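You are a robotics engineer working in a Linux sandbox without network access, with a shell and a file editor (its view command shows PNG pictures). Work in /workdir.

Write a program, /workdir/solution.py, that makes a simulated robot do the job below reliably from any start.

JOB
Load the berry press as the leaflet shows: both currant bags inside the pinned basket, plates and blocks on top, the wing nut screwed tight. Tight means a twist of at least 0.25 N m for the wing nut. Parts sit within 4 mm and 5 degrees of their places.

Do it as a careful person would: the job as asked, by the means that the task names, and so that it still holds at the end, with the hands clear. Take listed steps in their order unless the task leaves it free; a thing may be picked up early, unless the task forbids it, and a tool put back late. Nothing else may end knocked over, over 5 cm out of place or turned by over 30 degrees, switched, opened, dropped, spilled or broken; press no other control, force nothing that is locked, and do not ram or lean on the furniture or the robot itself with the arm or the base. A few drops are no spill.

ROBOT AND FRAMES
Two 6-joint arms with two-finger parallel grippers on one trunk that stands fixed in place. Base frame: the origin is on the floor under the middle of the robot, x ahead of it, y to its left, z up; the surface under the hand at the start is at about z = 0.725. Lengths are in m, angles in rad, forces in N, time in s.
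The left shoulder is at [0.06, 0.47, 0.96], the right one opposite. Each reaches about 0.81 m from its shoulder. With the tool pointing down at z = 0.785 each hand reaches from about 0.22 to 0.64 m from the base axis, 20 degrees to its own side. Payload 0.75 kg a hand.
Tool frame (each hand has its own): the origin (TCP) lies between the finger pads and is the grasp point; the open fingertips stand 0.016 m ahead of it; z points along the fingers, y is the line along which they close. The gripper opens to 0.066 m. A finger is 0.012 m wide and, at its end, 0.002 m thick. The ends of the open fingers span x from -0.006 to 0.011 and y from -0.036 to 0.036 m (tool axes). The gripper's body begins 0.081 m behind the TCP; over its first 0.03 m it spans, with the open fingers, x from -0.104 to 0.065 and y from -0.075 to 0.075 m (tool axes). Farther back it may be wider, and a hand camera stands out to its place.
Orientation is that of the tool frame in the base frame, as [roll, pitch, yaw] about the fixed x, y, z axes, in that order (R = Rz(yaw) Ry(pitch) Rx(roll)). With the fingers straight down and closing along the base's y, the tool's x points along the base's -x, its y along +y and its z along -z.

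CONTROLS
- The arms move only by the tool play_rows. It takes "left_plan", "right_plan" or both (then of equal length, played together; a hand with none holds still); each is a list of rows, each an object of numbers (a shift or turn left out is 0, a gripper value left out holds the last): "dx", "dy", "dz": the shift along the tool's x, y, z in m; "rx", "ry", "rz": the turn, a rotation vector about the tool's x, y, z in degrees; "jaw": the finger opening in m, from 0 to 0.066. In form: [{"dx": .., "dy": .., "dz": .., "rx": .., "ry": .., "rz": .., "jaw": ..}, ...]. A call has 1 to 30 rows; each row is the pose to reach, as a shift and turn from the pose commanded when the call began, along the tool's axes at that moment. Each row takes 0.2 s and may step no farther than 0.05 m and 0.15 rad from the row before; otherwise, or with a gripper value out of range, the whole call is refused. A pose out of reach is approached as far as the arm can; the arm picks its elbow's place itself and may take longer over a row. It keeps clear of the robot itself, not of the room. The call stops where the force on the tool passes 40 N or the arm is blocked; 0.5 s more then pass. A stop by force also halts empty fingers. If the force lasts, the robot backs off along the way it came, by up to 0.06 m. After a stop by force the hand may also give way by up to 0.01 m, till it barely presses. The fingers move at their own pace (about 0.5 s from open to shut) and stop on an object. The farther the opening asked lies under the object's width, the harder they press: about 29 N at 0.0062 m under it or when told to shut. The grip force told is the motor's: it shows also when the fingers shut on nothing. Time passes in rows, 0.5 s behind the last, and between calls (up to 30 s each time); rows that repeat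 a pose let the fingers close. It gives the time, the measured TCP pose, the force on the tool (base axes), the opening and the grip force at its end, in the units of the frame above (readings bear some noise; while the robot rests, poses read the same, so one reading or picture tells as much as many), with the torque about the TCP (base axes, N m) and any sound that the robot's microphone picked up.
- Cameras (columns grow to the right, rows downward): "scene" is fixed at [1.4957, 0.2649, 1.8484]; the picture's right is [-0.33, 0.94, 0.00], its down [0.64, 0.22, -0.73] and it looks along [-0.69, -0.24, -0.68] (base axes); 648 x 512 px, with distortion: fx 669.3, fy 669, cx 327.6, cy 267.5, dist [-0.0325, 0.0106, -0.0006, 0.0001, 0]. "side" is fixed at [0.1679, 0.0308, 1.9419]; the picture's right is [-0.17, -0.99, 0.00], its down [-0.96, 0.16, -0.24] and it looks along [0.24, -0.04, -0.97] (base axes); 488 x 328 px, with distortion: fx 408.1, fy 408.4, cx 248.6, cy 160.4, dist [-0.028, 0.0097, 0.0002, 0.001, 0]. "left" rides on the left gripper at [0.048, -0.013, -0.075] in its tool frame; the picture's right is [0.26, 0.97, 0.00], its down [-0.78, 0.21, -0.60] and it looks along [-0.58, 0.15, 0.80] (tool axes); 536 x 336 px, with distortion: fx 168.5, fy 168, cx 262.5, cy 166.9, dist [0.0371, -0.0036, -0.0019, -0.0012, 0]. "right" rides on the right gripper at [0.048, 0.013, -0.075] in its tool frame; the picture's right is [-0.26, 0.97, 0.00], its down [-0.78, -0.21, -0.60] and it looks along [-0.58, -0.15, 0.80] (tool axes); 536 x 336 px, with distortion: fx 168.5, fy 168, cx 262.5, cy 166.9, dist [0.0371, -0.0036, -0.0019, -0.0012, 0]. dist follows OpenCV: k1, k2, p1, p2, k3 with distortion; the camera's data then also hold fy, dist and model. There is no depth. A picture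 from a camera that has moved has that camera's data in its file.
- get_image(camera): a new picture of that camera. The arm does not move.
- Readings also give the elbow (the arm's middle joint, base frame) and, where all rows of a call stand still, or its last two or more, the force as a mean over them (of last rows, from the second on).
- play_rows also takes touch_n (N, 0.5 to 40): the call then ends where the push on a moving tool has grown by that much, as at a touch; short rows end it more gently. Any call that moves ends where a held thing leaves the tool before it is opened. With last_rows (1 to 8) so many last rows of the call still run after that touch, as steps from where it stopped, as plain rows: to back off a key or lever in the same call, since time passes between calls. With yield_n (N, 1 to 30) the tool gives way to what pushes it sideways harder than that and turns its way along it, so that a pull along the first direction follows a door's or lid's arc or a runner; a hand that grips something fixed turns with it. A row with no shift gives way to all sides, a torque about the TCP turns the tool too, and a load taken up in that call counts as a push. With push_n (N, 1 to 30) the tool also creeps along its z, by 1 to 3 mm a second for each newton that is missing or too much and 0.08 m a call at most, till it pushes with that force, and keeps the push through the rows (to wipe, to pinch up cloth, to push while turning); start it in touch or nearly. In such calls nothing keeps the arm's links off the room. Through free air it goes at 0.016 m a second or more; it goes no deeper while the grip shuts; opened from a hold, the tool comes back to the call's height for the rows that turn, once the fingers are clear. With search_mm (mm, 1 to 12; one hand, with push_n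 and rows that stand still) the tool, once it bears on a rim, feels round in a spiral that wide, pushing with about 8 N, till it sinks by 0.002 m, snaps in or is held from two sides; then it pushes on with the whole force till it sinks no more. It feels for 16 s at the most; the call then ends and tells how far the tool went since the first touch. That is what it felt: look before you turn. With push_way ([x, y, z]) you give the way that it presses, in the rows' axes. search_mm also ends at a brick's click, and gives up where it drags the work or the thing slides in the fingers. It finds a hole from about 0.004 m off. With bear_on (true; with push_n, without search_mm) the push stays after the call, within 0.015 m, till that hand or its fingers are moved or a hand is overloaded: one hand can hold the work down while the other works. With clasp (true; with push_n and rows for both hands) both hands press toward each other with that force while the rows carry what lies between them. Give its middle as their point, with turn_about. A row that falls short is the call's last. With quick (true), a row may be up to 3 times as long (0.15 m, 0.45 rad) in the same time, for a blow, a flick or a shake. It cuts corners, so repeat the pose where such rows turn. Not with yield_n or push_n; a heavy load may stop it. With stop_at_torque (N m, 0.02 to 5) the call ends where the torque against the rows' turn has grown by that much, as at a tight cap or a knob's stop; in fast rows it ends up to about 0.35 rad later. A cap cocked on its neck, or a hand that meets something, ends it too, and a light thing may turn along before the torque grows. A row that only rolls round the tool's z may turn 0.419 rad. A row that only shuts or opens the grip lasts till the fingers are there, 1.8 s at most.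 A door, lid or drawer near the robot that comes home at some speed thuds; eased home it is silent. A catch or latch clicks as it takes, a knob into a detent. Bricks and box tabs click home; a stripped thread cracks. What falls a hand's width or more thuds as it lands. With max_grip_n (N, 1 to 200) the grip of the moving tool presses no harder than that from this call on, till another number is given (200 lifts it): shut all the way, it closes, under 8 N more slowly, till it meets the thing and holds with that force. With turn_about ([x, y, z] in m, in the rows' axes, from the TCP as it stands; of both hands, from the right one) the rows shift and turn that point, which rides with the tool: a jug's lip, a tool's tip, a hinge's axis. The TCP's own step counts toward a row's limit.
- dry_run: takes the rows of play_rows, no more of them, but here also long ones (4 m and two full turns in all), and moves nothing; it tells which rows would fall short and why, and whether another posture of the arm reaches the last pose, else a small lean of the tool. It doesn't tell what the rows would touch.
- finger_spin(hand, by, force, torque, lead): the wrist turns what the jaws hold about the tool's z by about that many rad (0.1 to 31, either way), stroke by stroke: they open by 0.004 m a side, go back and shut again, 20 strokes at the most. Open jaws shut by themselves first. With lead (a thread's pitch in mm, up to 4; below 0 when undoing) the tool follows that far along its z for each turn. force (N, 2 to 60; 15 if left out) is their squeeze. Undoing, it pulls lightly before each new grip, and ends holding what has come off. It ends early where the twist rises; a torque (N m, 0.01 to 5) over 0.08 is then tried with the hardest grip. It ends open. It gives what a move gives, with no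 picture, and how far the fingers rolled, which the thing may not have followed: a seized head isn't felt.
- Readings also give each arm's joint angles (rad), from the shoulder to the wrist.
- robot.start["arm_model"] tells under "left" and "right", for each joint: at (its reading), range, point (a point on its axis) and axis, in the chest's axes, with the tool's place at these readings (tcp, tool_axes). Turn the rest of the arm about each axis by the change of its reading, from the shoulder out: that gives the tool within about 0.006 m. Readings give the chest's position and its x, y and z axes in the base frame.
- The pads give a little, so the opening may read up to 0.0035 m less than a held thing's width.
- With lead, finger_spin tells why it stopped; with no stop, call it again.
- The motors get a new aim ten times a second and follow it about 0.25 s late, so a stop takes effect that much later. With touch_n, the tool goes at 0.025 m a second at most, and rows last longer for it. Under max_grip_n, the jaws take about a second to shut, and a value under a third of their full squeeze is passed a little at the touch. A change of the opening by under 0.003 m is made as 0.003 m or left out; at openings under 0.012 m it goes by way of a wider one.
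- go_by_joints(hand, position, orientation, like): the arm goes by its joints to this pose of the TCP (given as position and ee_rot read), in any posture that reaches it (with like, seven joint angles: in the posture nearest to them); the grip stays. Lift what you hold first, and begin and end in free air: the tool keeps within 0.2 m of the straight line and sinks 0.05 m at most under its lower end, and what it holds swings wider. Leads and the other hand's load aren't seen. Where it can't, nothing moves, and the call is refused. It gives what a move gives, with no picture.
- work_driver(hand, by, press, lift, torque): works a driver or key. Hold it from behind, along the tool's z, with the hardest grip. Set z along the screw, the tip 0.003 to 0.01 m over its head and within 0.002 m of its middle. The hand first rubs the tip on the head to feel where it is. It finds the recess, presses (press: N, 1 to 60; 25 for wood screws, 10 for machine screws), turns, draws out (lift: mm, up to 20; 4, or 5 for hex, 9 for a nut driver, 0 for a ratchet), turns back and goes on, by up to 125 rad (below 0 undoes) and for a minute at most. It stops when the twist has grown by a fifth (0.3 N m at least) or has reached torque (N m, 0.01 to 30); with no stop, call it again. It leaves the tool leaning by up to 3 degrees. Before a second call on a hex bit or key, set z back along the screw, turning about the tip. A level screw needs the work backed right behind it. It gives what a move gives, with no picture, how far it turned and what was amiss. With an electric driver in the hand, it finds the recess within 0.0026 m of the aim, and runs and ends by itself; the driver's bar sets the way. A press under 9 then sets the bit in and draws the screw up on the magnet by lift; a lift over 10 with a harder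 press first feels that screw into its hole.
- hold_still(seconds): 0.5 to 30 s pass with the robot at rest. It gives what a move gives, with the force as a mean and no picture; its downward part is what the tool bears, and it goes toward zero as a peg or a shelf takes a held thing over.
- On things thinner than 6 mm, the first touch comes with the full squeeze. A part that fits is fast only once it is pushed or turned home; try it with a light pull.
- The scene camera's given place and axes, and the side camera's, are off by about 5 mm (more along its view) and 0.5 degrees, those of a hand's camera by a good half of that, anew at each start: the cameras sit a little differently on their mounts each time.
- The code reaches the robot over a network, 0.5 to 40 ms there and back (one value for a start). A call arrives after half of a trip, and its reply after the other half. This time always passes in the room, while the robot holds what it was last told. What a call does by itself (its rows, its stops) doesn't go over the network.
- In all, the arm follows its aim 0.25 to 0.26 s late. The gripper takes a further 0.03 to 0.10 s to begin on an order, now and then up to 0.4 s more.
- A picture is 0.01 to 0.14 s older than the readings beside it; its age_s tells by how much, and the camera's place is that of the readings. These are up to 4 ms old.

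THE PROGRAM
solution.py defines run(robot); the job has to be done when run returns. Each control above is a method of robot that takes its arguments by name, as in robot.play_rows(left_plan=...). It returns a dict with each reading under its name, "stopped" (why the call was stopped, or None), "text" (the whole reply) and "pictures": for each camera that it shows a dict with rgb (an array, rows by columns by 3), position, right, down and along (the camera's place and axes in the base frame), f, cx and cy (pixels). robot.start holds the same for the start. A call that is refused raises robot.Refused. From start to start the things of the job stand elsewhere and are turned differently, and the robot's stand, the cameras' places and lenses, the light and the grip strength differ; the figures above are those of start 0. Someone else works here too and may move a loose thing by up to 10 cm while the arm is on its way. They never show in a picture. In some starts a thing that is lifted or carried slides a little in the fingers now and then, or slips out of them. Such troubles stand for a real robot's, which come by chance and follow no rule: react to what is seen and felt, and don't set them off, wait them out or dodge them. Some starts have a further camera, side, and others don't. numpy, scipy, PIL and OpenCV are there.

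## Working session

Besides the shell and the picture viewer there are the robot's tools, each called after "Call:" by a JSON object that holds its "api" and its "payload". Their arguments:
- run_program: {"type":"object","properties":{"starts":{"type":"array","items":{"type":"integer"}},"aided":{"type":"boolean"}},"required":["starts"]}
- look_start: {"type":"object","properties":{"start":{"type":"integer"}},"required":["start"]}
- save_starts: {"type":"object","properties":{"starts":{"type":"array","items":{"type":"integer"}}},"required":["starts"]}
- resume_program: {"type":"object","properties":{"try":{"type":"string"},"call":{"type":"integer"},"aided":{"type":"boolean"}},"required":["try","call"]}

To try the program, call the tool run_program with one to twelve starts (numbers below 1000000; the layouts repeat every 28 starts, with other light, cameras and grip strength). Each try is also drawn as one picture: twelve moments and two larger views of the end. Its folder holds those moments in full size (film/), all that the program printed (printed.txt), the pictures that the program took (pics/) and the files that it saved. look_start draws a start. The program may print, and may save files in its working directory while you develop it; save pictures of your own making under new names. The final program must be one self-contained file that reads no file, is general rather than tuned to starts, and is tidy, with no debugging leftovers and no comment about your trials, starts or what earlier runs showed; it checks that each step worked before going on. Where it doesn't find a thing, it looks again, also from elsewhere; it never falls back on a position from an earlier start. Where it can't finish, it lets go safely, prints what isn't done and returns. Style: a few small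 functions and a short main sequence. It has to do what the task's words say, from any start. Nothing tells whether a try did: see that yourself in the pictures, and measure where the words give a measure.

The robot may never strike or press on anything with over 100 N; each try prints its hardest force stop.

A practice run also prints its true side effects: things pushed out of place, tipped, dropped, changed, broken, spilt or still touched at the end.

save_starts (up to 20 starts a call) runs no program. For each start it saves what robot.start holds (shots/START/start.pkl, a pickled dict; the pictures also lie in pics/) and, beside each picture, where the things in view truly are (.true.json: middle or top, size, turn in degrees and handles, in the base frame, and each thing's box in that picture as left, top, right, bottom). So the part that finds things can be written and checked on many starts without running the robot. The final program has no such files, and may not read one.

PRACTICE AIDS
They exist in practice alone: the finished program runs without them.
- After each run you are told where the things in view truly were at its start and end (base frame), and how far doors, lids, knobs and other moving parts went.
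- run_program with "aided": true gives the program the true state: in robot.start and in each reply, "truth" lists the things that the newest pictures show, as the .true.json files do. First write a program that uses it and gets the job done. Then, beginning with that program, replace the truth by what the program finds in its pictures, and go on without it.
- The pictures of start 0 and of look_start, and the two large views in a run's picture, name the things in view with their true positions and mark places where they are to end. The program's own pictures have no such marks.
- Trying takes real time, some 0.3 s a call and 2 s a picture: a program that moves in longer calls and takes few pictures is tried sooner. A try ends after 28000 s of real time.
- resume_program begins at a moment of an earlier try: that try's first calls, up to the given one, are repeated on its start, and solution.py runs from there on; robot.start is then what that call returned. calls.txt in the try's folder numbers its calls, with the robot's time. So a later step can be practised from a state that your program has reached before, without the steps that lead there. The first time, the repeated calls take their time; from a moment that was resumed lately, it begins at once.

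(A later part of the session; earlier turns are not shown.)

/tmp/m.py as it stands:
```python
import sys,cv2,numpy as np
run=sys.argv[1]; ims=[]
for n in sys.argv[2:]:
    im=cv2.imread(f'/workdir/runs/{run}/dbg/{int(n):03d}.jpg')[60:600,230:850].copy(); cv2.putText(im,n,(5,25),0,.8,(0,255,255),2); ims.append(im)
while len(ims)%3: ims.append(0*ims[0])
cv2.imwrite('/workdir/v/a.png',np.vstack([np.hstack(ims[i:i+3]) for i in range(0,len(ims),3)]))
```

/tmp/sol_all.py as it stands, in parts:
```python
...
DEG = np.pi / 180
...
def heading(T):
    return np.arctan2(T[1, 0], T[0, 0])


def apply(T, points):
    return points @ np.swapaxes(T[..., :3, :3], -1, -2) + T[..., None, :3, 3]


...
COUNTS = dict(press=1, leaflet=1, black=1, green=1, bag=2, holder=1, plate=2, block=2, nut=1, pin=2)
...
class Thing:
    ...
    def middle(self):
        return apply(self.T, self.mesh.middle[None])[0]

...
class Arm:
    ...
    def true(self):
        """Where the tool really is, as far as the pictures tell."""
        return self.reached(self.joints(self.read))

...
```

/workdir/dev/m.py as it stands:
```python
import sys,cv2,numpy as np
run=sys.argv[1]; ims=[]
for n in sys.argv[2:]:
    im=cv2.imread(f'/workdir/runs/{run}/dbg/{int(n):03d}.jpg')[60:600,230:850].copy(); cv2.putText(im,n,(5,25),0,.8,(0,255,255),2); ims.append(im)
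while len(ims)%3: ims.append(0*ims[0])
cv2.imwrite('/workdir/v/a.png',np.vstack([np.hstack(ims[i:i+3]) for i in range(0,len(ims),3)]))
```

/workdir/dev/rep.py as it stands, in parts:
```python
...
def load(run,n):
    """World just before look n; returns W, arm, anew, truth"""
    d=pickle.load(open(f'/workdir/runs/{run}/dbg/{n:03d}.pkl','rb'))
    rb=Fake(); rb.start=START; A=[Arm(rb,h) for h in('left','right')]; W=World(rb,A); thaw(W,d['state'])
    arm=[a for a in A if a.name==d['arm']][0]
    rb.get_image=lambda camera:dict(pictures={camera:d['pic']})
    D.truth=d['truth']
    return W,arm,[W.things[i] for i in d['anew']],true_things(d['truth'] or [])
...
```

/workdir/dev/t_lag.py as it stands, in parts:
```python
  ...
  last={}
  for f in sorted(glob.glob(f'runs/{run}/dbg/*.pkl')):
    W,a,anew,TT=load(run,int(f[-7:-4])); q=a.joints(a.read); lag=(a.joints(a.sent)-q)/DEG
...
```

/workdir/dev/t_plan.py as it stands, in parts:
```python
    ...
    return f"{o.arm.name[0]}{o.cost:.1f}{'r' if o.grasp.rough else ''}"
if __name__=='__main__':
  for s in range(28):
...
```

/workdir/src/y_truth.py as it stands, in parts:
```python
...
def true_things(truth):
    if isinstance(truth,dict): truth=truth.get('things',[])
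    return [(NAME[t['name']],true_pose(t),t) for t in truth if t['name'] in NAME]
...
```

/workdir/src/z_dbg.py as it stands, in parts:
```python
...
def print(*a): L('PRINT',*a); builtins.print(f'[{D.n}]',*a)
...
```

```bash
cd /workdir; cat > dev/fin.py <<'E'
from rep import *
import sys,glob
def rel(TT):
    P=[T for k,T,_ in TT if k=='press']
    if not P: return 'no press'
    out=[]
    for k,T,t in sorted(TT,key=lambda x:list(COUNTS).index(x[0])):
        R=inv(P[0])@T
        if k in('press','leaflet','holder') or norm(R[:2,3])>.1: continue
        y=(t['yaw']-heading(P[0])/DEG+90)%180-90
        c=apply(inv(P[0]),np.array([t['centre']]))[0]*1000
        out.append(f"{k[:3]}({R[0,3]*1000:.0f},{R[1,3]*1000:.0f},{c[2]:.0f};{y:.0f},{t.get('tilt',0):.0f})")
    return ' '.join(out)
if __name__=='__main__':
    run=sys.argv[1]
    ns=sorted(int(f[-7:-4]) for f in glob.glob(f'runs/{run}/dbg/*.pkl'))
    for n in ([int(a) for a in sys.argv[2:]] or ns[-1:]):
        d=pickle.load(open(f'runs/{run}/dbg/{n:03d}.pkl','rb')); print(n,rel(true_things(d['truth'])))
E
./py dev/fin.py 020_start49 141 173 185 ; ./py dev/fin.py 020_start49; ./py dev/fin.py 020_start10 190 ;./py dev/fin.py 020_start10; ./lg 020_start10 70 125
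```

```text
141 bla(-1,3,85;0,0) gre(0,-3,85;0,0) bag(-2,2,70;1,0) bag(0,1,70;0,0) pla(-1,3,123;1,0) pla(-1,-0,123;1,0) blo(-23,1,146;0,0) pin(77,1,123;-8,0) pin(-77,-1,123;-13,0)
173 bla(-1,2,85;1,0) gre(-1,-1,85;1,0) bag(-1,2,70;2,0) bag(-0,-0,70;1,0) pla(-3,1,123;3,0) pla(-1,-1,123;2,0) blo(18,1,146;4,0) blo(-23,-1,146;5,0) pin(75,2,123;-6,0) pin(-79,-1,123;-12,0)
185 bla(-1,2,85;1,0) gre(-1,-1,85;1,0) bag(-1,2,70;2,0) bag(-0,-0,70;1,0) pla(-3,1,123;3,0) pla(-1,-1,123;2,0) blo(18,1,146;4,0) blo(-23,-1,146;4,0) nut(-1,1,188;44,0) pin(75,2,123;-6,0) pin(-79,-1,123;-12,0)
222 bla(-1,2,85;1,0) gre(-0,-2,85;1,0) bag(-0,3,70;2,0) bag(1,-0,70;1,0) pla(-2,1,123;2,0) pla(0,-2,123;2,0) blo(19,2,146;4,0) blo(-22,-2,146;4,0) nut(0,0,178;21,0) pin(76,2,123;-6,0) pin(-77,-2,123;-12,0)
190 bla(1,2,85;0,0) gre(2,-3,85;0,0) bag(1,1,70;0,0) bag(-1,2,70;0,0) pla(1,2,123;2,0) pla(0,-1,123;0,0) blo(21,2,158;0,1) pin(-76,-0,123;-36,0) pin(77,0,123;-15,0)
247 bla(-1,2,85;1,0) gre(-0,-2,85;1,0) bag(1,0,71;1,0) bag(-1,2,71;1,0) pla(-2,1,124;2,0) pla(-1,-2,124;0,0) blo(-24,-3,147;2,0) blo(18,2,147;3,0) nut(0,-0,178;11,0) pin(-78,-2,124;-37,0) pin(76,1,124;-13,0)
 70 l [375 63 210] w8.2 *gre:.47 hand (1.3 2.2 -0.1 -0.8 0.2 2.3) goal (0.6 0.6 80.0 0.1 0.1 0.1)
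 71 l [376 63 202] w8.4 *gre:.49 hand (2.6 2.8 0.6 -1.2 1.1 2.4) goal (2.4 -0.9 72.3 -0.5 0.1 0.1)
 72 l [376 63 201] w8.2 *gre:.46 hand (2.6 2.8 0.6 -1.2 1.1 2.4) goal (3.4 -0.2 71.9 -0.4 -0.8 0.4)
 73 l [375 63 201] w8.2 *gre:.44 hand (2.6 2.8 0.6 -1.2 1.1 2.4) goal (2.7 -0.9 71.7 -0.6 -0.6 0.3)
 74 l [376 63 200] w8.2 *gre:.47 hand (2.4 3.3 -0.6 -1.5 1.1 2.7) goal (3.0 -0.7 72.3 -0.4 -0.6 -0.2)
>> lower c184 
 75 l [372 67 239] w8.2 *gre:.43 hand (2.4 3.3 -0.6 -1.5 1.1 2.7) goal (-1.9 3.9 110.8 -0.1 0.1 -0.1)
 76 l [374 65 226] w8.2 *gre:.47 hand (2.9 1.9 -2.4 -0.4 1.9 2.1) goal (2.2 -0.4 100.3 -1.8 -0.4 0.8)
 77 l [378 62 212] w8.4 *gre:.12 hand (-11.1 1.7 -1.7 -0.4 -4.1 -0.6) goal (18.7 5.9 84.6 2.1 -6.0 3.5)
 78 l [374 62 210] w8.2 *gre:.09 hand (-11.1 1.7 -1.7 -0.4 -4.1 -0.6) goal (2.2 0.7 81.4 0.1 -0.1 0.2)
 79 l [367 55 204] w8.2 *gre:.45 hand (3.4 1.0 -3.2 0.1 1.9 2.2) goal (-17.8 -15.5 79.3 -4.2 4.8 -3.4)
 80 l [368 58 201] w8.4 *gre:.38 hand (1.9 2.0 -6.2 0.1 2.0 2.4) goal (-5.1 -6.1 77.5 -1.2 -0.3 -1.6)
 81 l [369 56 201] w8.2 *gre:.41 hand (4.9 -1.7 -9.4 2.1 3.5 3.4) goal (-4.3 -13.5 81.7 -4.1 -0.4 -2.4)
 82 l [368 55 200] w8.4 *gre:.40 hand (7.2 -3.1 -12.0 3.5 5.1 4.2) goal (-5.1 -12.3 80.9 -3.5 -0.0 -2.5)
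PRINT Trying again: the green does not go down into its place
>> recover c203 
>> lower c203 
 83 l [513 142 114] w8.2 *gre:.42 hand (5.8 -5.8 -13.0 4.4 5.0 3.2) goal (-1.7 -0.5 25.1 -0.5 0.6 1.2)
 84 l [515 140 92] w8.2 *gre:.47 hand (9.5 -2.4 -9.9 2.5 5.3 4.7) goal (0.3 4.4 -0.3 1.6 -1.3 -1.6)
>> let_go c208 
>> install c210 green | last black0:(1.5 1.0 -3.7 3.2 -2.3 -3.0)est(-2.6 -0.4 38.2 -3.2 2.3 3.0)
 85 l [474 121 265] w65.9
>> take c212 green left cost 0.0 seat (1, 0) contact [ 0. 61. 86.] toolz [0.0, 0.0, -1.0] spare 0.016 rough False
 86 l [521 139 143] w23.7
 87 l [520 140 113] w23.7
 88 l [520 143 122] w8.2 *gre:.55 hand (0.1 0.7 -0.2 -0.1 0.1 -0.6)
>> lower c220 
 89 l [373 68 240] w8.2 *gre:.52 hand (0.1 0.7 -0.2 -0.1 0.1 -0.6) goal (-3.2 1.3 109.4 -0.0 0.1 0.3)
 90 l [377 67 212] w8.2 *gre:.51 hand (0.1 0.7 -0.2 -0.1 0.1 -0.6) goal (0.0 0.0 81.9 0.1 0.1 -0.3)
 91 l [377 67 191] w8.2 *gre:.48 hand (0.1 0.7 -0.2 -0.1 0.1 -0.6) goal (1.5 1.0 60.5 0.3 -0.2 0.0)
 92 l [376 67 170] w8.2 *gre:.49 hand (2.3 -1.4 -1.0 1.1 1.6 -0.9) goal (-0.7 -2.5 40.7 -1.6 0.7 0.3)
 93 l [375 67 149] w8.2 *gre:.50 hand (2.3 -1.4 -1.0 1.1 1.6 -0.9) goal (-0.3 -0.6 18.1 -0.1 -0.2 -0.3)
 94 l [378 67 140] w8.2 *gre:.46 hand (3.5 -0.3 -1.1 0.6 2.7 -1.2) goal (0.8 0.5 9.1 -0.3 1.0 0.4)
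 95 l [377 69 137] w8.2 *gre:.39 hand (-2.8 -2.2 -3.1 2.0 0.6 -2.6) goal (9.0 3.0 8.7 -0.4 -2.7 1.5)
 96 l [379 69 136] w8.4 *gre:.44 hand (-2.8 -2.2 -3.1 2.0 0.6 -2.6) goal (7.6 2.8 7.2 -0.3 -1.1 0.8)
 97 l [378 69 135] w8.4 *gre:.43 hand (-2.8 -2.2 -3.1 2.0 0.6 -2.6) goal (5.5 3.1 5.5 -0.1 -0.4 0.6)
 98 l [379 68 136] w8.2 *gre:.42 hand (-2.8 -2.2 -3.1 2.0 0.6 -2.6) goal (6.2 1.6 6.9 -0.6 -0.6 0.5)
 99 l [379 68 136] w8.2 *gre:.48 hand (-1.1 -4.6 -5.6 3.4 1.8 -3.6) goal (6.0 -1.1 9.3 -2.4 -0.5 1.1)
>> lower c246 
100 l [373 71 240] w8.2 *gre:.46 hand (1.2 -4.5 -5.1 3.2 2.7 -3.2) goal (-4.2 3.0 110.8 -0.5 0.8 -0.4)
101 l [375 68 211] w8.2 *gre:.43 hand (1.2 -4.5 -5.1 3.2 2.7 -3.2) goal (-0.5 1.3 81.9 0.0 -0.0 -0.1)
102 l [374 64 197] w8.2 *gre:.47 hand (2.6 -0.1 -0.5 0.7 1.1 -1.9) goal (-4.2 -0.6 63.7 2.4 -0.7 -1.9)
103 l [371 63 193] w8.4 *gre:.45 hand (4.6 -2.2 -1.2 1.4 1.7 -2.3) goal (-7.6 -10.1 64.2 -2.3 -0.6 -0.9)
104 l [376 68 167] w8.2 *gre:.49 hand (1.3 -0.4 -0.3 0.5 0.4 -3.0) goal (-1.0 2.9 34.4 1.7 -0.6 0.4)
105 l [378 69 149] w8.2 *gre:.47 hand (1.3 -0.4 -0.3 0.5 0.4 -3.0) goal (-0.1 0.5 18.2 -0.0 0.1 0.1)
106 l [381 70 140] w8.2 *gre:.48 hand (-1.8 0.5 -2.1 0.2 -0.5 -3.3) goal (6.5 3.2 11.0 0.7 -1.3 -0.0)
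107 l [381 70 138] w8.2 *gre:.50 hand (-2.0 0.1 -2.9 0.5 -0.2 -3.8) goal (5.3 2.7 9.7 -0.3 -0.1 0.9)
108 l [379 69 137] w8.2 *gre:.49 hand (-1.5 1.2 -3.0 -0.2 0.7 -4.4) goal (2.4 2.5 8.5 0.4 0.7 0.8)
109 l [379 69 135] w8.2 *gre:.47 hand (-5.8 -0.7 -5.6 1.1 -1.0 -5.2) goal (8.3 2.3 10.1 -0.3 -2.2 1.0)
PRINT Trying again: the green does not go down into its place
>> recover c269 
>> lower c269 
110 l [521 137 120] w8.2 *gre:.40 hand (-5.8 -0.7 -5.6 1.1 -1.0 -5.2) goal (2.2 1.4 27.5 0.0 -0.5 -0.1)
111 l [521 135 95] w8.2 *gre:.54 hand (-2.3 -0.4 -4.1 0.8 -0.3 -4.3) goal (-0.6 1.6 0.4 0.4 -0.1 -0.9)
>> let_go c274 
>> install c276 green | last black0:(0.8 3.3 -2.3 2.5 -1.4 -1.6)est(-1.7 -0.4 36.8 -2.5 1.4 2.6)
112 l [474 120 265] w65.9
>> take c278 green left cost 0.0 seat (1, 0) contact [ 0. 61. 86.] toolz [0.0, 0.0, -1.0] spare 0.016 rough False
113 l [520 137 148] w23.7
114 l [519 139 116] w23.7
115 l [520 138 125] w8.2 *gre:.58 hand (0.3 0.8 0.7 -0.1 0.3 -0.2)
>> lower c286 
116 l [371 70 241] w8.2 *gre:.53 hand (0.3 0.8 0.7 -0.1 0.3 -0.2) goal (-5.3 2.2 110.2 -0.1 0.5 0.2)
117 l [373 71 242] w8.2 *gre:.53 hand (0.3 0.8 0.7 -0.1 0.3 -0.2) goal (-2.8 4.4 110.4 0.3 0.0 0.3)
118 l [377 67 211] w8.2 *gre:.52 hand (0.3 0.8 0.7 -0.1 0.3 -0.2) goal (0.1 -0.8 79.5 0.2 0.1 -0.2)
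119 l [376 68 192] w8.2 *gre:.52 hand (0.3 0.8 0.7 -0.1 0.3 -0.2) goal (-0.9 0.2 60.9 0.2 0.1 -0.0)
120 l [377 68 170] w8.2 *gre:.47 hand (0.3 0.8 0.7 -0.1 0.3 -0.2) goal (0.2 0.3 38.7 0.2 0.1 0.2)
121 l [376 68 148] w8.2 *gre:.47 hand (0.3 0.8 0.7 -0.1 0.3 -0.2) goal (0.0 0.4 16.5 0.2 0.2 0.3)
122 l [377 68 140] w8.2 *gre:.46 hand (0.3 0.8 0.7 -0.1 0.3 -0.2) goal (0.7 0.3 8.5 -0.1 0.1 0.2)
123 l [378 70 136] w8.4 *gre:.44 hand (-4.0 0.0 -1.9 0.6 -0.6 -2.0) goal (7.2 2.9 7.9 -0.3 -1.5 2.0)
124 l [379 70 135] w8.4 *gre:.42 hand (-6.2 0.4 -2.1 0.6 -1.4 -3.0) goal (7.2 4.1 6.8 0.0 -1.2 1.8)
125 l [380 69 135] w8.4 *gre:.45 hand (-7.1 0.4 -3.0 0.6 -1.7 -3.9) goal (6.7 2.7 7.7 -0.2 -0.7 1.7)
```

```bash
cd /workdir; ./lg 020_start10 52 70;  ./lg 020_start10 126 136; ./py dev/fin.py 020_start10 62 63 64 69 70 71 72 73 74 76 77 79 82 89 90 91 92 93 94 95 97 99 101 102 103 104 105 106 109 118 120 121 122 123 124 125 126 127 128 129 130| sed 's/pin(.*//'
```

```text
 52 l [358 161 114] w24.1
 53 l [358 159 122] w8.0 *bla:.50 hand (-1.5 -1.0 -0.1 1.0 0.0 -0.9)
>> lower c133 
 54 l [383 -48 234] w8.0 *bla:.55 hand (-1.5 -1.0 -0.1 1.0 0.0 -0.9) goal (0.3 -0.8 104.0 0.1 0.1 -0.5)
 55 l [383 -47 206] w8.0 *bla:.47 hand (-1.5 -1.0 -0.1 1.0 0.0 -0.9) goal (-1.0 1.4 76.6 0.6 0.4 -0.0)
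 56 l [383 -46 206] w8.0 *bla:.45 hand (-1.5 -1.0 -0.1 1.0 0.0 -0.9) goal (-1.3 2.1 77.2 0.7 0.4 0.1)
 57 l [383 -46 209] w8.0 *bla:.47 hand (-1.5 -1.0 -0.1 1.0 0.0 -0.9) goal (-1.0 1.5 79.3 0.2 0.3 0.0)
 58 l [383 -47 196] w8.0 *bla:.47 hand (-1.5 -1.0 -0.1 1.0 0.0 -0.9) goal (-0.4 -0.7 66.1 -0.2 0.1 -0.0)
 59 l [383 -47 192] w8.0 *bla:.49 hand (-1.5 -1.0 -0.1 1.0 0.0 -0.9) goal (-0.4 0.1 61.9 0.1 0.1 0.0)
 60 l [384 -47 165] w8.0 *bla:.44 hand (-1.5 -1.0 -0.1 1.0 0.0 -0.9) goal (-0.2 0.8 35.3 0.3 0.1 0.5)
 61 l [383 -46 141] w8.0 *bla:.43 hand (-1.5 -1.0 -0.1 1.0 0.0 -0.9) goal (-0.7 1.4 11.3 0.5 0.3 0.2)
 62 l [381 -50 130] w8.4 *bla:.41 hand (-0.3 -3.1 -2.7 3.2 1.2 -1.6) goal (-0.3 -0.9 3.2 1.4 -1.8 0.9)
>> let_go c152 
 63 l [384 -47 187] w30.2
>> install c155 green | last black0:(0.3 3.2 1.1 3.0 -2.3 0.0)est(-0.4 0.6 37.4 -3.0 2.4 2.0)
 64 l [500 231 267] w65.9
>> take c158 green left cost 0.0 seat (1, 0) contact [ 0. 61. 86.] toolz [0.0, 0.0, -1.0] spare 0.016 rough False
 65 l [500 255 144] w24.1
 66 l [498 256 116] w24.1
 67 l [497 259 125] w8.2 *gre:.50 hand (1.3 2.2 -0.1 -0.8 0.2 2.3)
>> lower c166 
 68 l [372 68 238] w8.2 *gre:.46 hand (1.3 2.2 -0.1 -0.8 0.2 2.3) goal (-2.1 5.9 108.3 0.2 0.2 0.1)
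 69 l [374 65 209] w8.2 *gre:.50 hand (1.3 2.2 -0.1 -0.8 0.2 2.3) goal (-0.6 2.1 79.4 0.2 0.3 0.0)
 70 l [375 63 210] w8.2 *gre:.47 hand (1.3 2.2 -0.1 -0.8 0.2 2.3) goal (0.6 0.6 80.0 0.1 0.1 0.1)
126 l [380 70 135] w8.2 *gre:.40 hand (-7.1 0.4 -3.0 0.6 -1.7 -3.9) goal (6.0 2.7 7.0 -0.4 -0.6 0.8)
>> lower c312 
127 l [373 72 236] w8.2 *gre:.47 hand (1.5 0.2 -1.2 0.3 2.0 -3.0) goal (-11.6 2.5 105.6 -0.9 3.8 -0.9)
128 l [375 73 241] w8.2 *gre:.46 hand (1.5 0.2 -1.2 0.3 2.0 -3.0) goal (-3.0 4.9 111.4 -0.1 0.3 -0.2)
129 l [379 68 213] w8.2 *gre:.47 hand (1.5 0.2 -1.2 0.3 2.0 -3.0) goal (2.1 -0.4 83.2 0.1 -0.2 0.2)
130 l [378 68 212] w8.2 *gre:.46 hand (1.5 0.2 -1.2 0.3 2.0 -3.0) goal (0.5 -0.4 82.0 0.1 -0.0 -0.0)
131 l [376 69 192] w8.2 *gre:.44 hand (1.5 0.2 -1.2 0.3 2.0 -3.0) goal (-1.7 -0.1 62.9 -0.3 -0.2 -0.2)
132 l [377 69 170] w8.2 *gre:.43 hand (1.5 0.2 -1.2 0.3 2.0 -3.0) goal (-0.3 0.8 39.7 -0.1 0.1 0.1)
133 l [376 69 146] w8.2 *gre:.43 hand (1.5 0.2 -1.2 0.3 2.0 -3.0) goal (-1.0 0.1 16.6 -0.1 -0.1 0.2)
134 l [377 69 139] w8.2 *gre:.43 hand (1.5 0.2 -1.2 0.3 2.0 -3.0) goal (-0.2 -0.2 9.3 -0.3 -0.2 0.1)
135 l [377 70 137] w8.2 *gre:.45 hand (-5.0 -0.0 -3.6 0.8 -0.9 -3.9) goal (6.4 3.8 10.1 0.7 -2.9 1.2)
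136 l [380 70 135] w8.2 *gre:.45 hand (-5.7 -0.6 -4.5 1.1 -1.2 -4.3) goal (5.2 2.0 9.0 -0.5 -0.8 1.1)
62 bla(1,2,88;2,4) bag(-0,-1,70;1,0) bag(0,1,70;3,0)
63 bla(-0,4,88;2,5) bag(-0,-1,70;1,0) bag(0,1,70;3,0)
64 bla(-0,4,88;2,5) bag(-0,-1,70;1,0) bag(0,1,70;3,0)
69 bla(-0,4,88;2,5) gre(1,4,163;2,1) bag(-0,-1,70;1,0) bag(0,1,70;3,0)
70 bla(-0,4,88;2,5) gre(1,5,164;2,1) bag(-0,-1,70;1,0) bag(0,1,70;3,0)
71 bla(-0,4,88;2,5) gre(-0,5,156;2,0) bag(-0,-1,70;1,0) bag(-0,1,70;2,0)
72 bla(0,5,88;2,5) gre(-1,7,157;2,1) bag(0,0,70;1,0) bag(-1,2,70;2,0)
73 bla(-1,6,87;1,4) gre(-0,6,157;2,1) bag(0,0,70;1,0) bag(-1,3,70;2,0)
74 bla(-2,6,88;1,4) gre(-0,8,157;1,1) bag(0,0,70;1,0) bag(-2,3,70;1,0)
76 bla(-1,4,86;1,2) gre(-1,6,184;3,4) bag(0,0,70;1,0) bag(-2,3,70;1,0)
77 bla(2,6,88;-1,6) gre(3,10,170;4,15) bag(0,0,70;1,0) bag(-1,4,70;0,0)
79 bla(1,2,85;0,0) gre(19,10,162;-2,6) bag(0,1,72;0,3) bag(-1,2,70;0,0)
82 bla(-0,2,85;1,1) gre(14,11,162;-1,7) bag(-0,-0,70;-2,0) bag(-1,2,70;0,0)
89 bla(-1,1,85;0,0) gre(3,-1,192;3,0) bag(-0,-0,70;-2,0) bag(-1,2,70;0,0)
90 bla(-0,2,85;1,0) gre(0,2,164;2,0) bag(-0,-0,70;-2,0) bag(-1,2,70;0,0)
91 bla(-0,2,85;1,0) gre(-1,1,142;3,0) bag(-0,-0,70;-2,0) bag(-1,2,70;0,0)
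92 bla(-0,2,85;1,0) gre(0,1,121;3,0) bag(-1,0,70;-2,0) bag(-1,2,70;0,0)
93 bla(-0,2,85;1,0) gre(-0,0,100;2,2) bag(-0,-0,70;-2,0) bag(-1,2,70;0,0)
94 bla(-0,2,85;1,0) gre(-1,1,91;2,1) bag(-1,0,70;-2,0) bag(-1,2,70;0,0)
95 bla(-1,3,85;1,0) gre(-1,0,89;3,3) bag(-0,1,70;-1,0) bag(-1,2,70;0,0)
97 bla(-1,3,85;1,0) gre(-1,1,88;3,4) bag(0,1,70;0,0) bag(-1,2,70;0,0)
99 bla(-1,3,85;1,0) gre(-1,1,88;3,4) bag(0,1,70;0,0) bag(-1,2,70;0,0)
101 bla(0,3,85;1,0) gre(4,-3,161;2,4) bag(1,1,70;1,0) bag(-1,2,70;0,0)
102 bla(-0,2,85;1,0) gre(1,3,148;1,8) bag(-5,0,79;-5,10) bag(-1,2,70;0,0)
103 bla(-1,3,86;1,1) gre(3,3,146;2,10) bag(-5,0,79;-5,9) bag(-1,2,70;0,0)
104 bla(-2,2,86;0,1) gre(-5,-2,120;3,9) bag(-10,-0,70;2,0) bag(-1,2,70;0,0)
105 bla(-1,2,85;0,1) gre(-5,-0,103;3,8) bag(-10,1,70;2,1) bag(-1,2,70;0,0)
106 bla(-2,3,86;1,2) gre(-7,1,95;3,3) bag(-9,2,70;0,0) bag(-1,2,70;0,0)
109 bla(-1,3,85;1,0) gre(-1,1,90;3,3) bag(-2,2,70;0,0) bag(-1,2,70;0,0)
118 bla(-1,3,85;1,0) gre(0,2,161;2,0) bag(-1,0,70;1,0) bag(-1,2,70;0,0)
120 bla(-1,3,85;1,0) gre(-0,1,121;2,0) bag(-1,0,70;1,0) bag(-1,2,70;0,0)
121 bla(-1,3,85;1,0) gre(-0,0,99;2,0) bag(-1,0,70;1,0) bag(-1,2,70;0,0)
122 bla(-1,3,85;1,0) gre(-0,1,91;2,1) bag(-1,0,70;1,0) bag(-1,2,70;0,0)
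123 bla(-1,3,85;1,0) gre(-2,0,89;3,3) bag(-1,0,70;1,0) bag(-1,2,70;0,0)
124 bla(-1,3,86;1,1) gre(-2,0,88;3,4) bag(-0,1,70;1,0) bag(-1,2,70;0,0)
125 bla(-1,3,85;1,1) gre(-1,1,88;3,4) bag(-0,1,70;1,0) bag(-1,2,70;0,0)
126 bla(-1,3,85;1,1) gre(-1,1,88;3,4) bag(-0,1,70;1,0) bag(-1,2,70;0,0)
127 bla(0,3,85;1,0) gre(6,-6,188;1,4) bag(2,2,70;0,0) bag(-1,2,70;0,0)
128 bla(0,3,85;1,0) gre(1,-5,194;2,0) bag(2,2,70;0,0) bag(-1,2,70;0,0)
129 bla(0,3,85;1,0) gre(-2,2,165;2,1) bag(2,2,70;0,0) bag(-1,2,70;0,0)
130 bla(0,3,85;1,0) gre(-0,1,163;2,1) bag(2,2,70;0,0) bag(-1,2,70;0,0)
```

```bash
cd /workdir; python dev/m.py 020_start10 70 71 93 94 95 123
```

```text
(no output)
```

View /workdir/v/a.png

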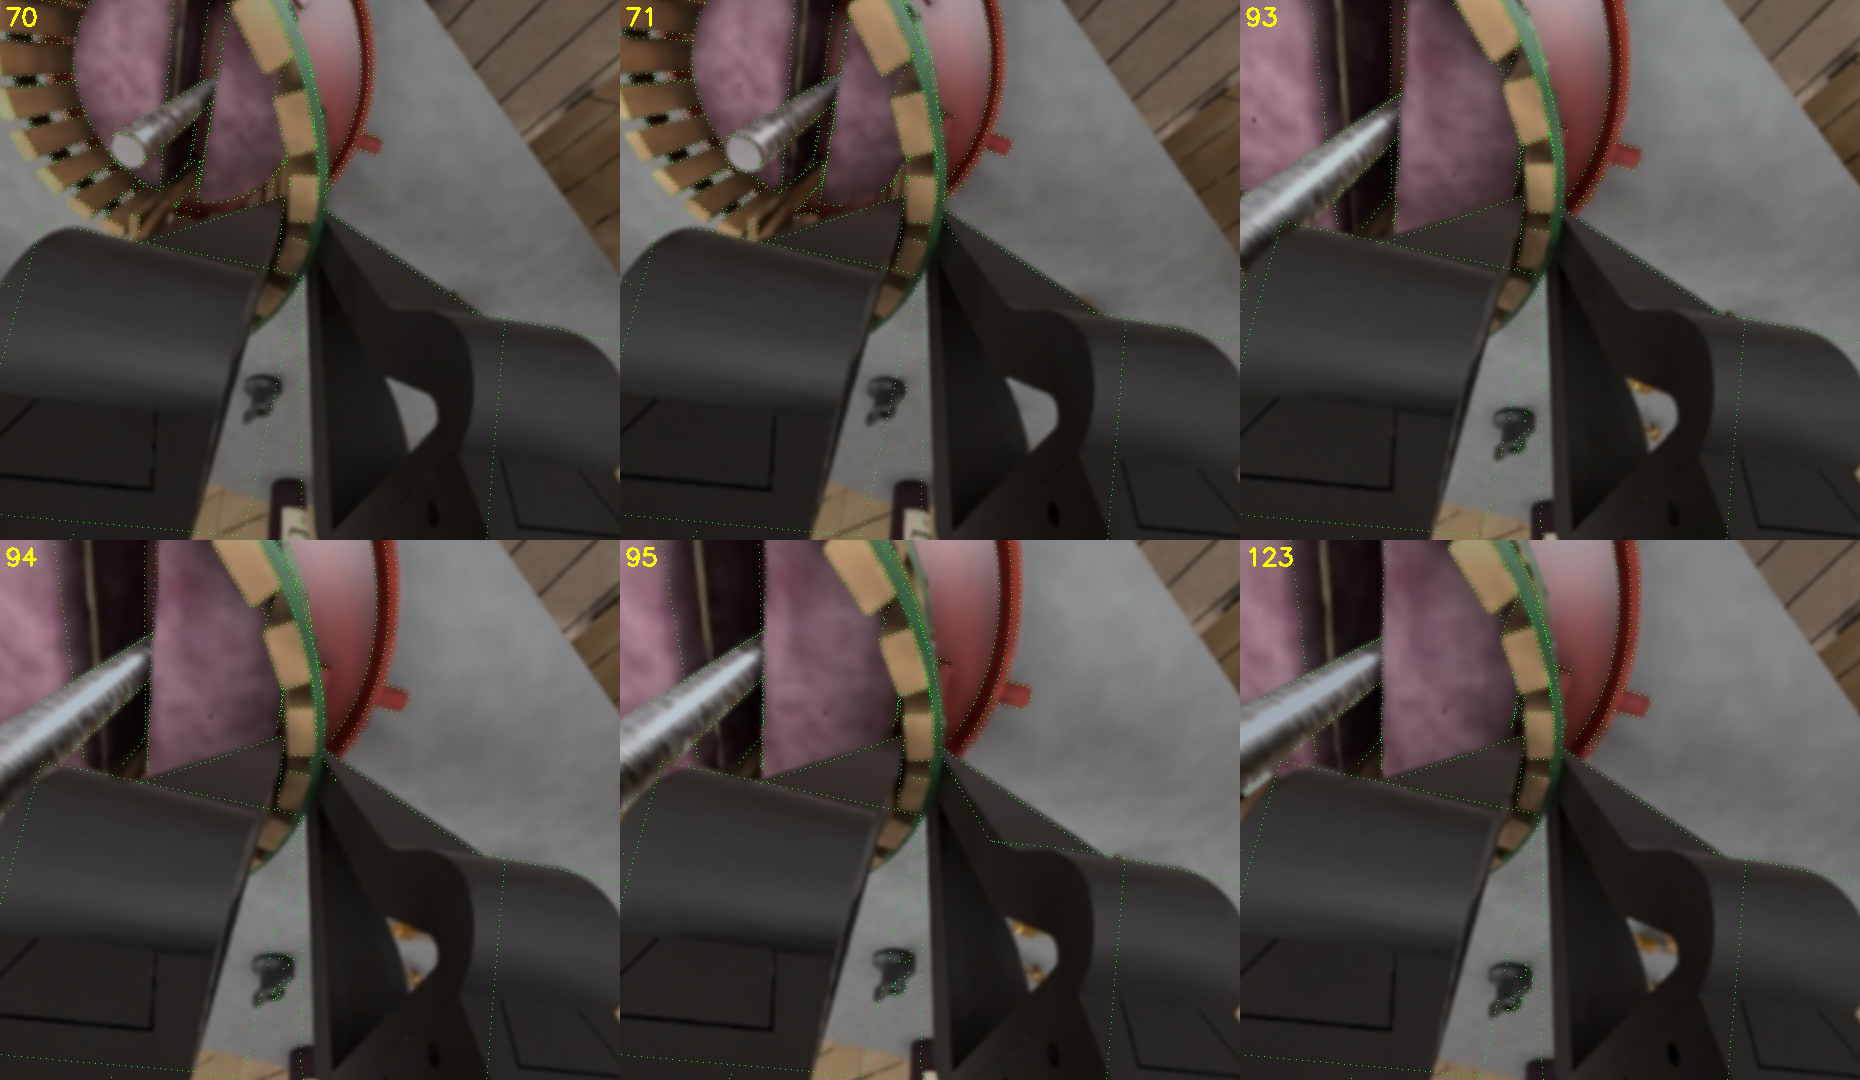

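```bash
cd /workdir; for r in runs/014_* runs/020_*; do echo $r $(tail -1 $r/log.txt) $(stat -c %y $r/solution.py | cut -c12-19) $(stat -c %y $r/dbg/001.pkl | cut -c12-19) $(stat -c %y $r/log.txt | cut -c12-19); done; du -sh runs; df -h /workdir | tail -1
```

```text
runs/014_start0 03:47:29
runs/014_start15 03:47:30
runs/014_start17 03:47:29
runs/014_start21 03:47:29
runs/014_start26 03:47:44
runs/014_start7 03:47:44
runs/020_start10 END 1140s 05:28:28 05:28:41 05:47:30
runs/020_start49 END 1009s 05:28:31 05:28:44 05:45:21
1.9G	runs
/dev/vda        252G  3.7G   78G   5% /tail: cannot open 'runs/014_start0/log.txt' for reading: No such file or directory
stat: cannot statx 'runs/014_start0/dbg/001.pkl': No such file or directory
stat: cannot statx 'runs/014_start0/log.txt': No such file or directory
tail: cannot open 'runs/014_start15/log.txt' for reading: No such file or directory
stat: cannot statx 'runs/014_start15/dbg/001.pkl': No such file or directory
stat: cannot statx 'runs/014_start15/log.txt': No such file or directory
tail: cannot open 'runs/014_start17/log.txt' for reading: No such file or directory
stat: cannot statx 'runs/014_start17/dbg/001.pkl': No such file or directory
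stat: cannot statx 'runs/014_start17/log.txt': No such file or directory
tail: cannot open 'runs/014_start21/log.txt' for reading: No such file or directory
stat: cannot statx 'runs/014_start21/dbg/001.pkl': No such file or directory
stat: cannot statx 'runs/014_start21/log.txt': No such file or directory
tail: cannot open 'runs/014_start26/log.txt' for reading: No such file or directory
stat: cannot statx 'runs/014_start26/dbg/001.pkl': No such file or directory
stat: cannot statx 'runs/014_start26/log.txt': No such file or directory
tail: cannot open 'runs/014_start7/log.txt' for reading: No such file or directory
stat: cannot statx 'runs/014_start7/dbg/001.pkl': No such file or directory
stat: cannot statx 'runs/014_start7/log.txt': No such file or directory
```

```bash
cd /workdir; cat > dev/inhand.py <<'E'
from rep import *
import sys,glob,re
# true tilt and height of the load at each look
run=sys.argv[1]; a,b=map(int,sys.argv[2:4]); last=None; row=[]
for n in range(a,b+1):
    try: W,arm,anew,TT=load(run,n)
    except FileNotFoundError: break
    if arm.load:
        T=arm.true@arm.in_hand; m=apply(T,arm.load.mesh.middle[None])[0]
        c=[t for k,_,t in TT if k==arm.load.kind]
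        if not c: continue
        t=min(c,key=lambda t:norm(np.array(t['centre'])-m))
        if last!=arm.load.kind: print(*row); row=[arm.load.kind]
        last=arm.load.kind; row.append(f"{n}:{t.get('tilt')}/{np.degrees(np.arccos(T[2,2])):.0f}")
    else: last=None
print(*row)
E
./py dev/inhand.py 020_start49 20 185; ./py dev/inhand.py 020_start10 28 205
```

```text
bag 23:0/1 24:1/1 25:1/0 26:1/0 27:0/0 28:0/0
bag 33:0/0 34:1/0 35:1/0 36:1/1 37:1/0
black 42:0/1 43:3/1 44:1/0 45:1/0 46:1/1 47:1/1 48:1/1 49:1/0 50:1/0 51:1/0 52:1/1 53:1/1 54:1/0 55:1/1 56:1/1 57:0/0
green 62:0/0 63:1/1 64:1/0 65:1/0 66:1/0 67:1/1 68:1/1 69:1/0 70:0/0
pin 75:26/25 76:1/0 77:5/0 78:8/0 79:9/0 80:10/0 81:10/0 82:10/0
pin 87:90/90 88:91/90 89:91/90
pin 94:90/90 95:1/0 96:1/1 97:2/0 98:2/0 99:2/1
plate 104:0/0 105:2/0 106:2/0 107:2/0 108:2/0 109:2/0 110:1/1
plate 115:0/0 116:1/0 117:0/0 118:0/0 119:1/0 120:1/0 121:0/0
block 126:0/0 127:2/0 128:1/0 129:1/0 130:1/0 131:1/0 132:0/0
block 137:12/0 138:13/0 139:13/0 140:13/0
block 145:0/0 146:4/1 147:4/1 148:4/0 149:4/0 150:0/0 151:0/1 152:1/0 153:0/1 154:1/0 155:1/1 156:3/0 157:3/0 158:0/1 159:1/1 160:1/1 161:1/1 162:5/0 163:5/0 164:1/1
block 168:0/1 169:1/0 170:0/1 171:1/0 172:1/0
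nut 177:1/0 178:0/1 179:1/1 180:1/1 181:1/1 182:1/1 183:1/0 184:0/0 185:0/0

bag 34:0/0 35:2/1 36:2/0 37:2/0 38:2/0
bag 43:1/1 44:1/0 45:1/0 46:1/0 47:2/0 48:0/1
black 53:1/1 54:1/0 55:1/1 56:1/1 57:1/0 58:0/0 59:0/0 60:0/0 61:1/1 62:4/0
green 67:0/0 68:1/0 69:1/0 70:1/0 71:0/1 72:1/1 73:1/1 74:1/1 75:1/0 76:4/1 77:15/1 78:12/0 79:6/1 80:7/1 81:7/2 82:7/2 83:6/0 84:2/0
green 88:1/1 89:0/0 90:0/0 91:0/0 92:0/0 93:2/0 94:1/0 95:3/0 96:4/1 97:4/0 98:4/1 99:4/1 100:4/0 101:4/0 102:8/1 103:10/2 104:9/1 105:8/0 106:3/1 107:1/0 108:1/0 109:3/0 110:4/0 111:0/0
green 115:0/0 116:0/0 117:0/0 118:0/0 119:0/0 120:0/0 121:0/0 122:1/0 123:3/0 124:4/1 125:4/1 126:4/1 127:4/0 128:0/0 129:1/0 130:1/0 131:0/0 132:0/0 133:0/0 134:1/0 135:2/0 136:4/1 137:2/0 138:0/0
pin 143:90/90 144:1/0 145:0/0 146:1/0 147:1/0 148:0/0 149:0/1
pin 154:90/90 155:1/0 156:1/0 157:1/0 158:0/0 159:0/1
plate 164:1/1 165:1/0 166:1/0 167:1/0 168:1/0 169:1/0 170:0/0
plate 175:0/0 176:4/1 177:0/0 178:0/0 179:0/0 180:0/0 181:0/1
block 186:0/0 187:1/0 188:1/1 189:1/0 190:1/0 191:1/0
block 196:0/0 197:1/1 198:2/1 199:0/1 200:1/0 201:1/0 202:1/0
```

```bash
cd /workdir; python dev/m.py 020_start10 88 76 77 103 104 127; cp v/a.png v/b.png; python dev/m.py 020_start49 75 76 77 79 80 82
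```

```text
(no output)
```

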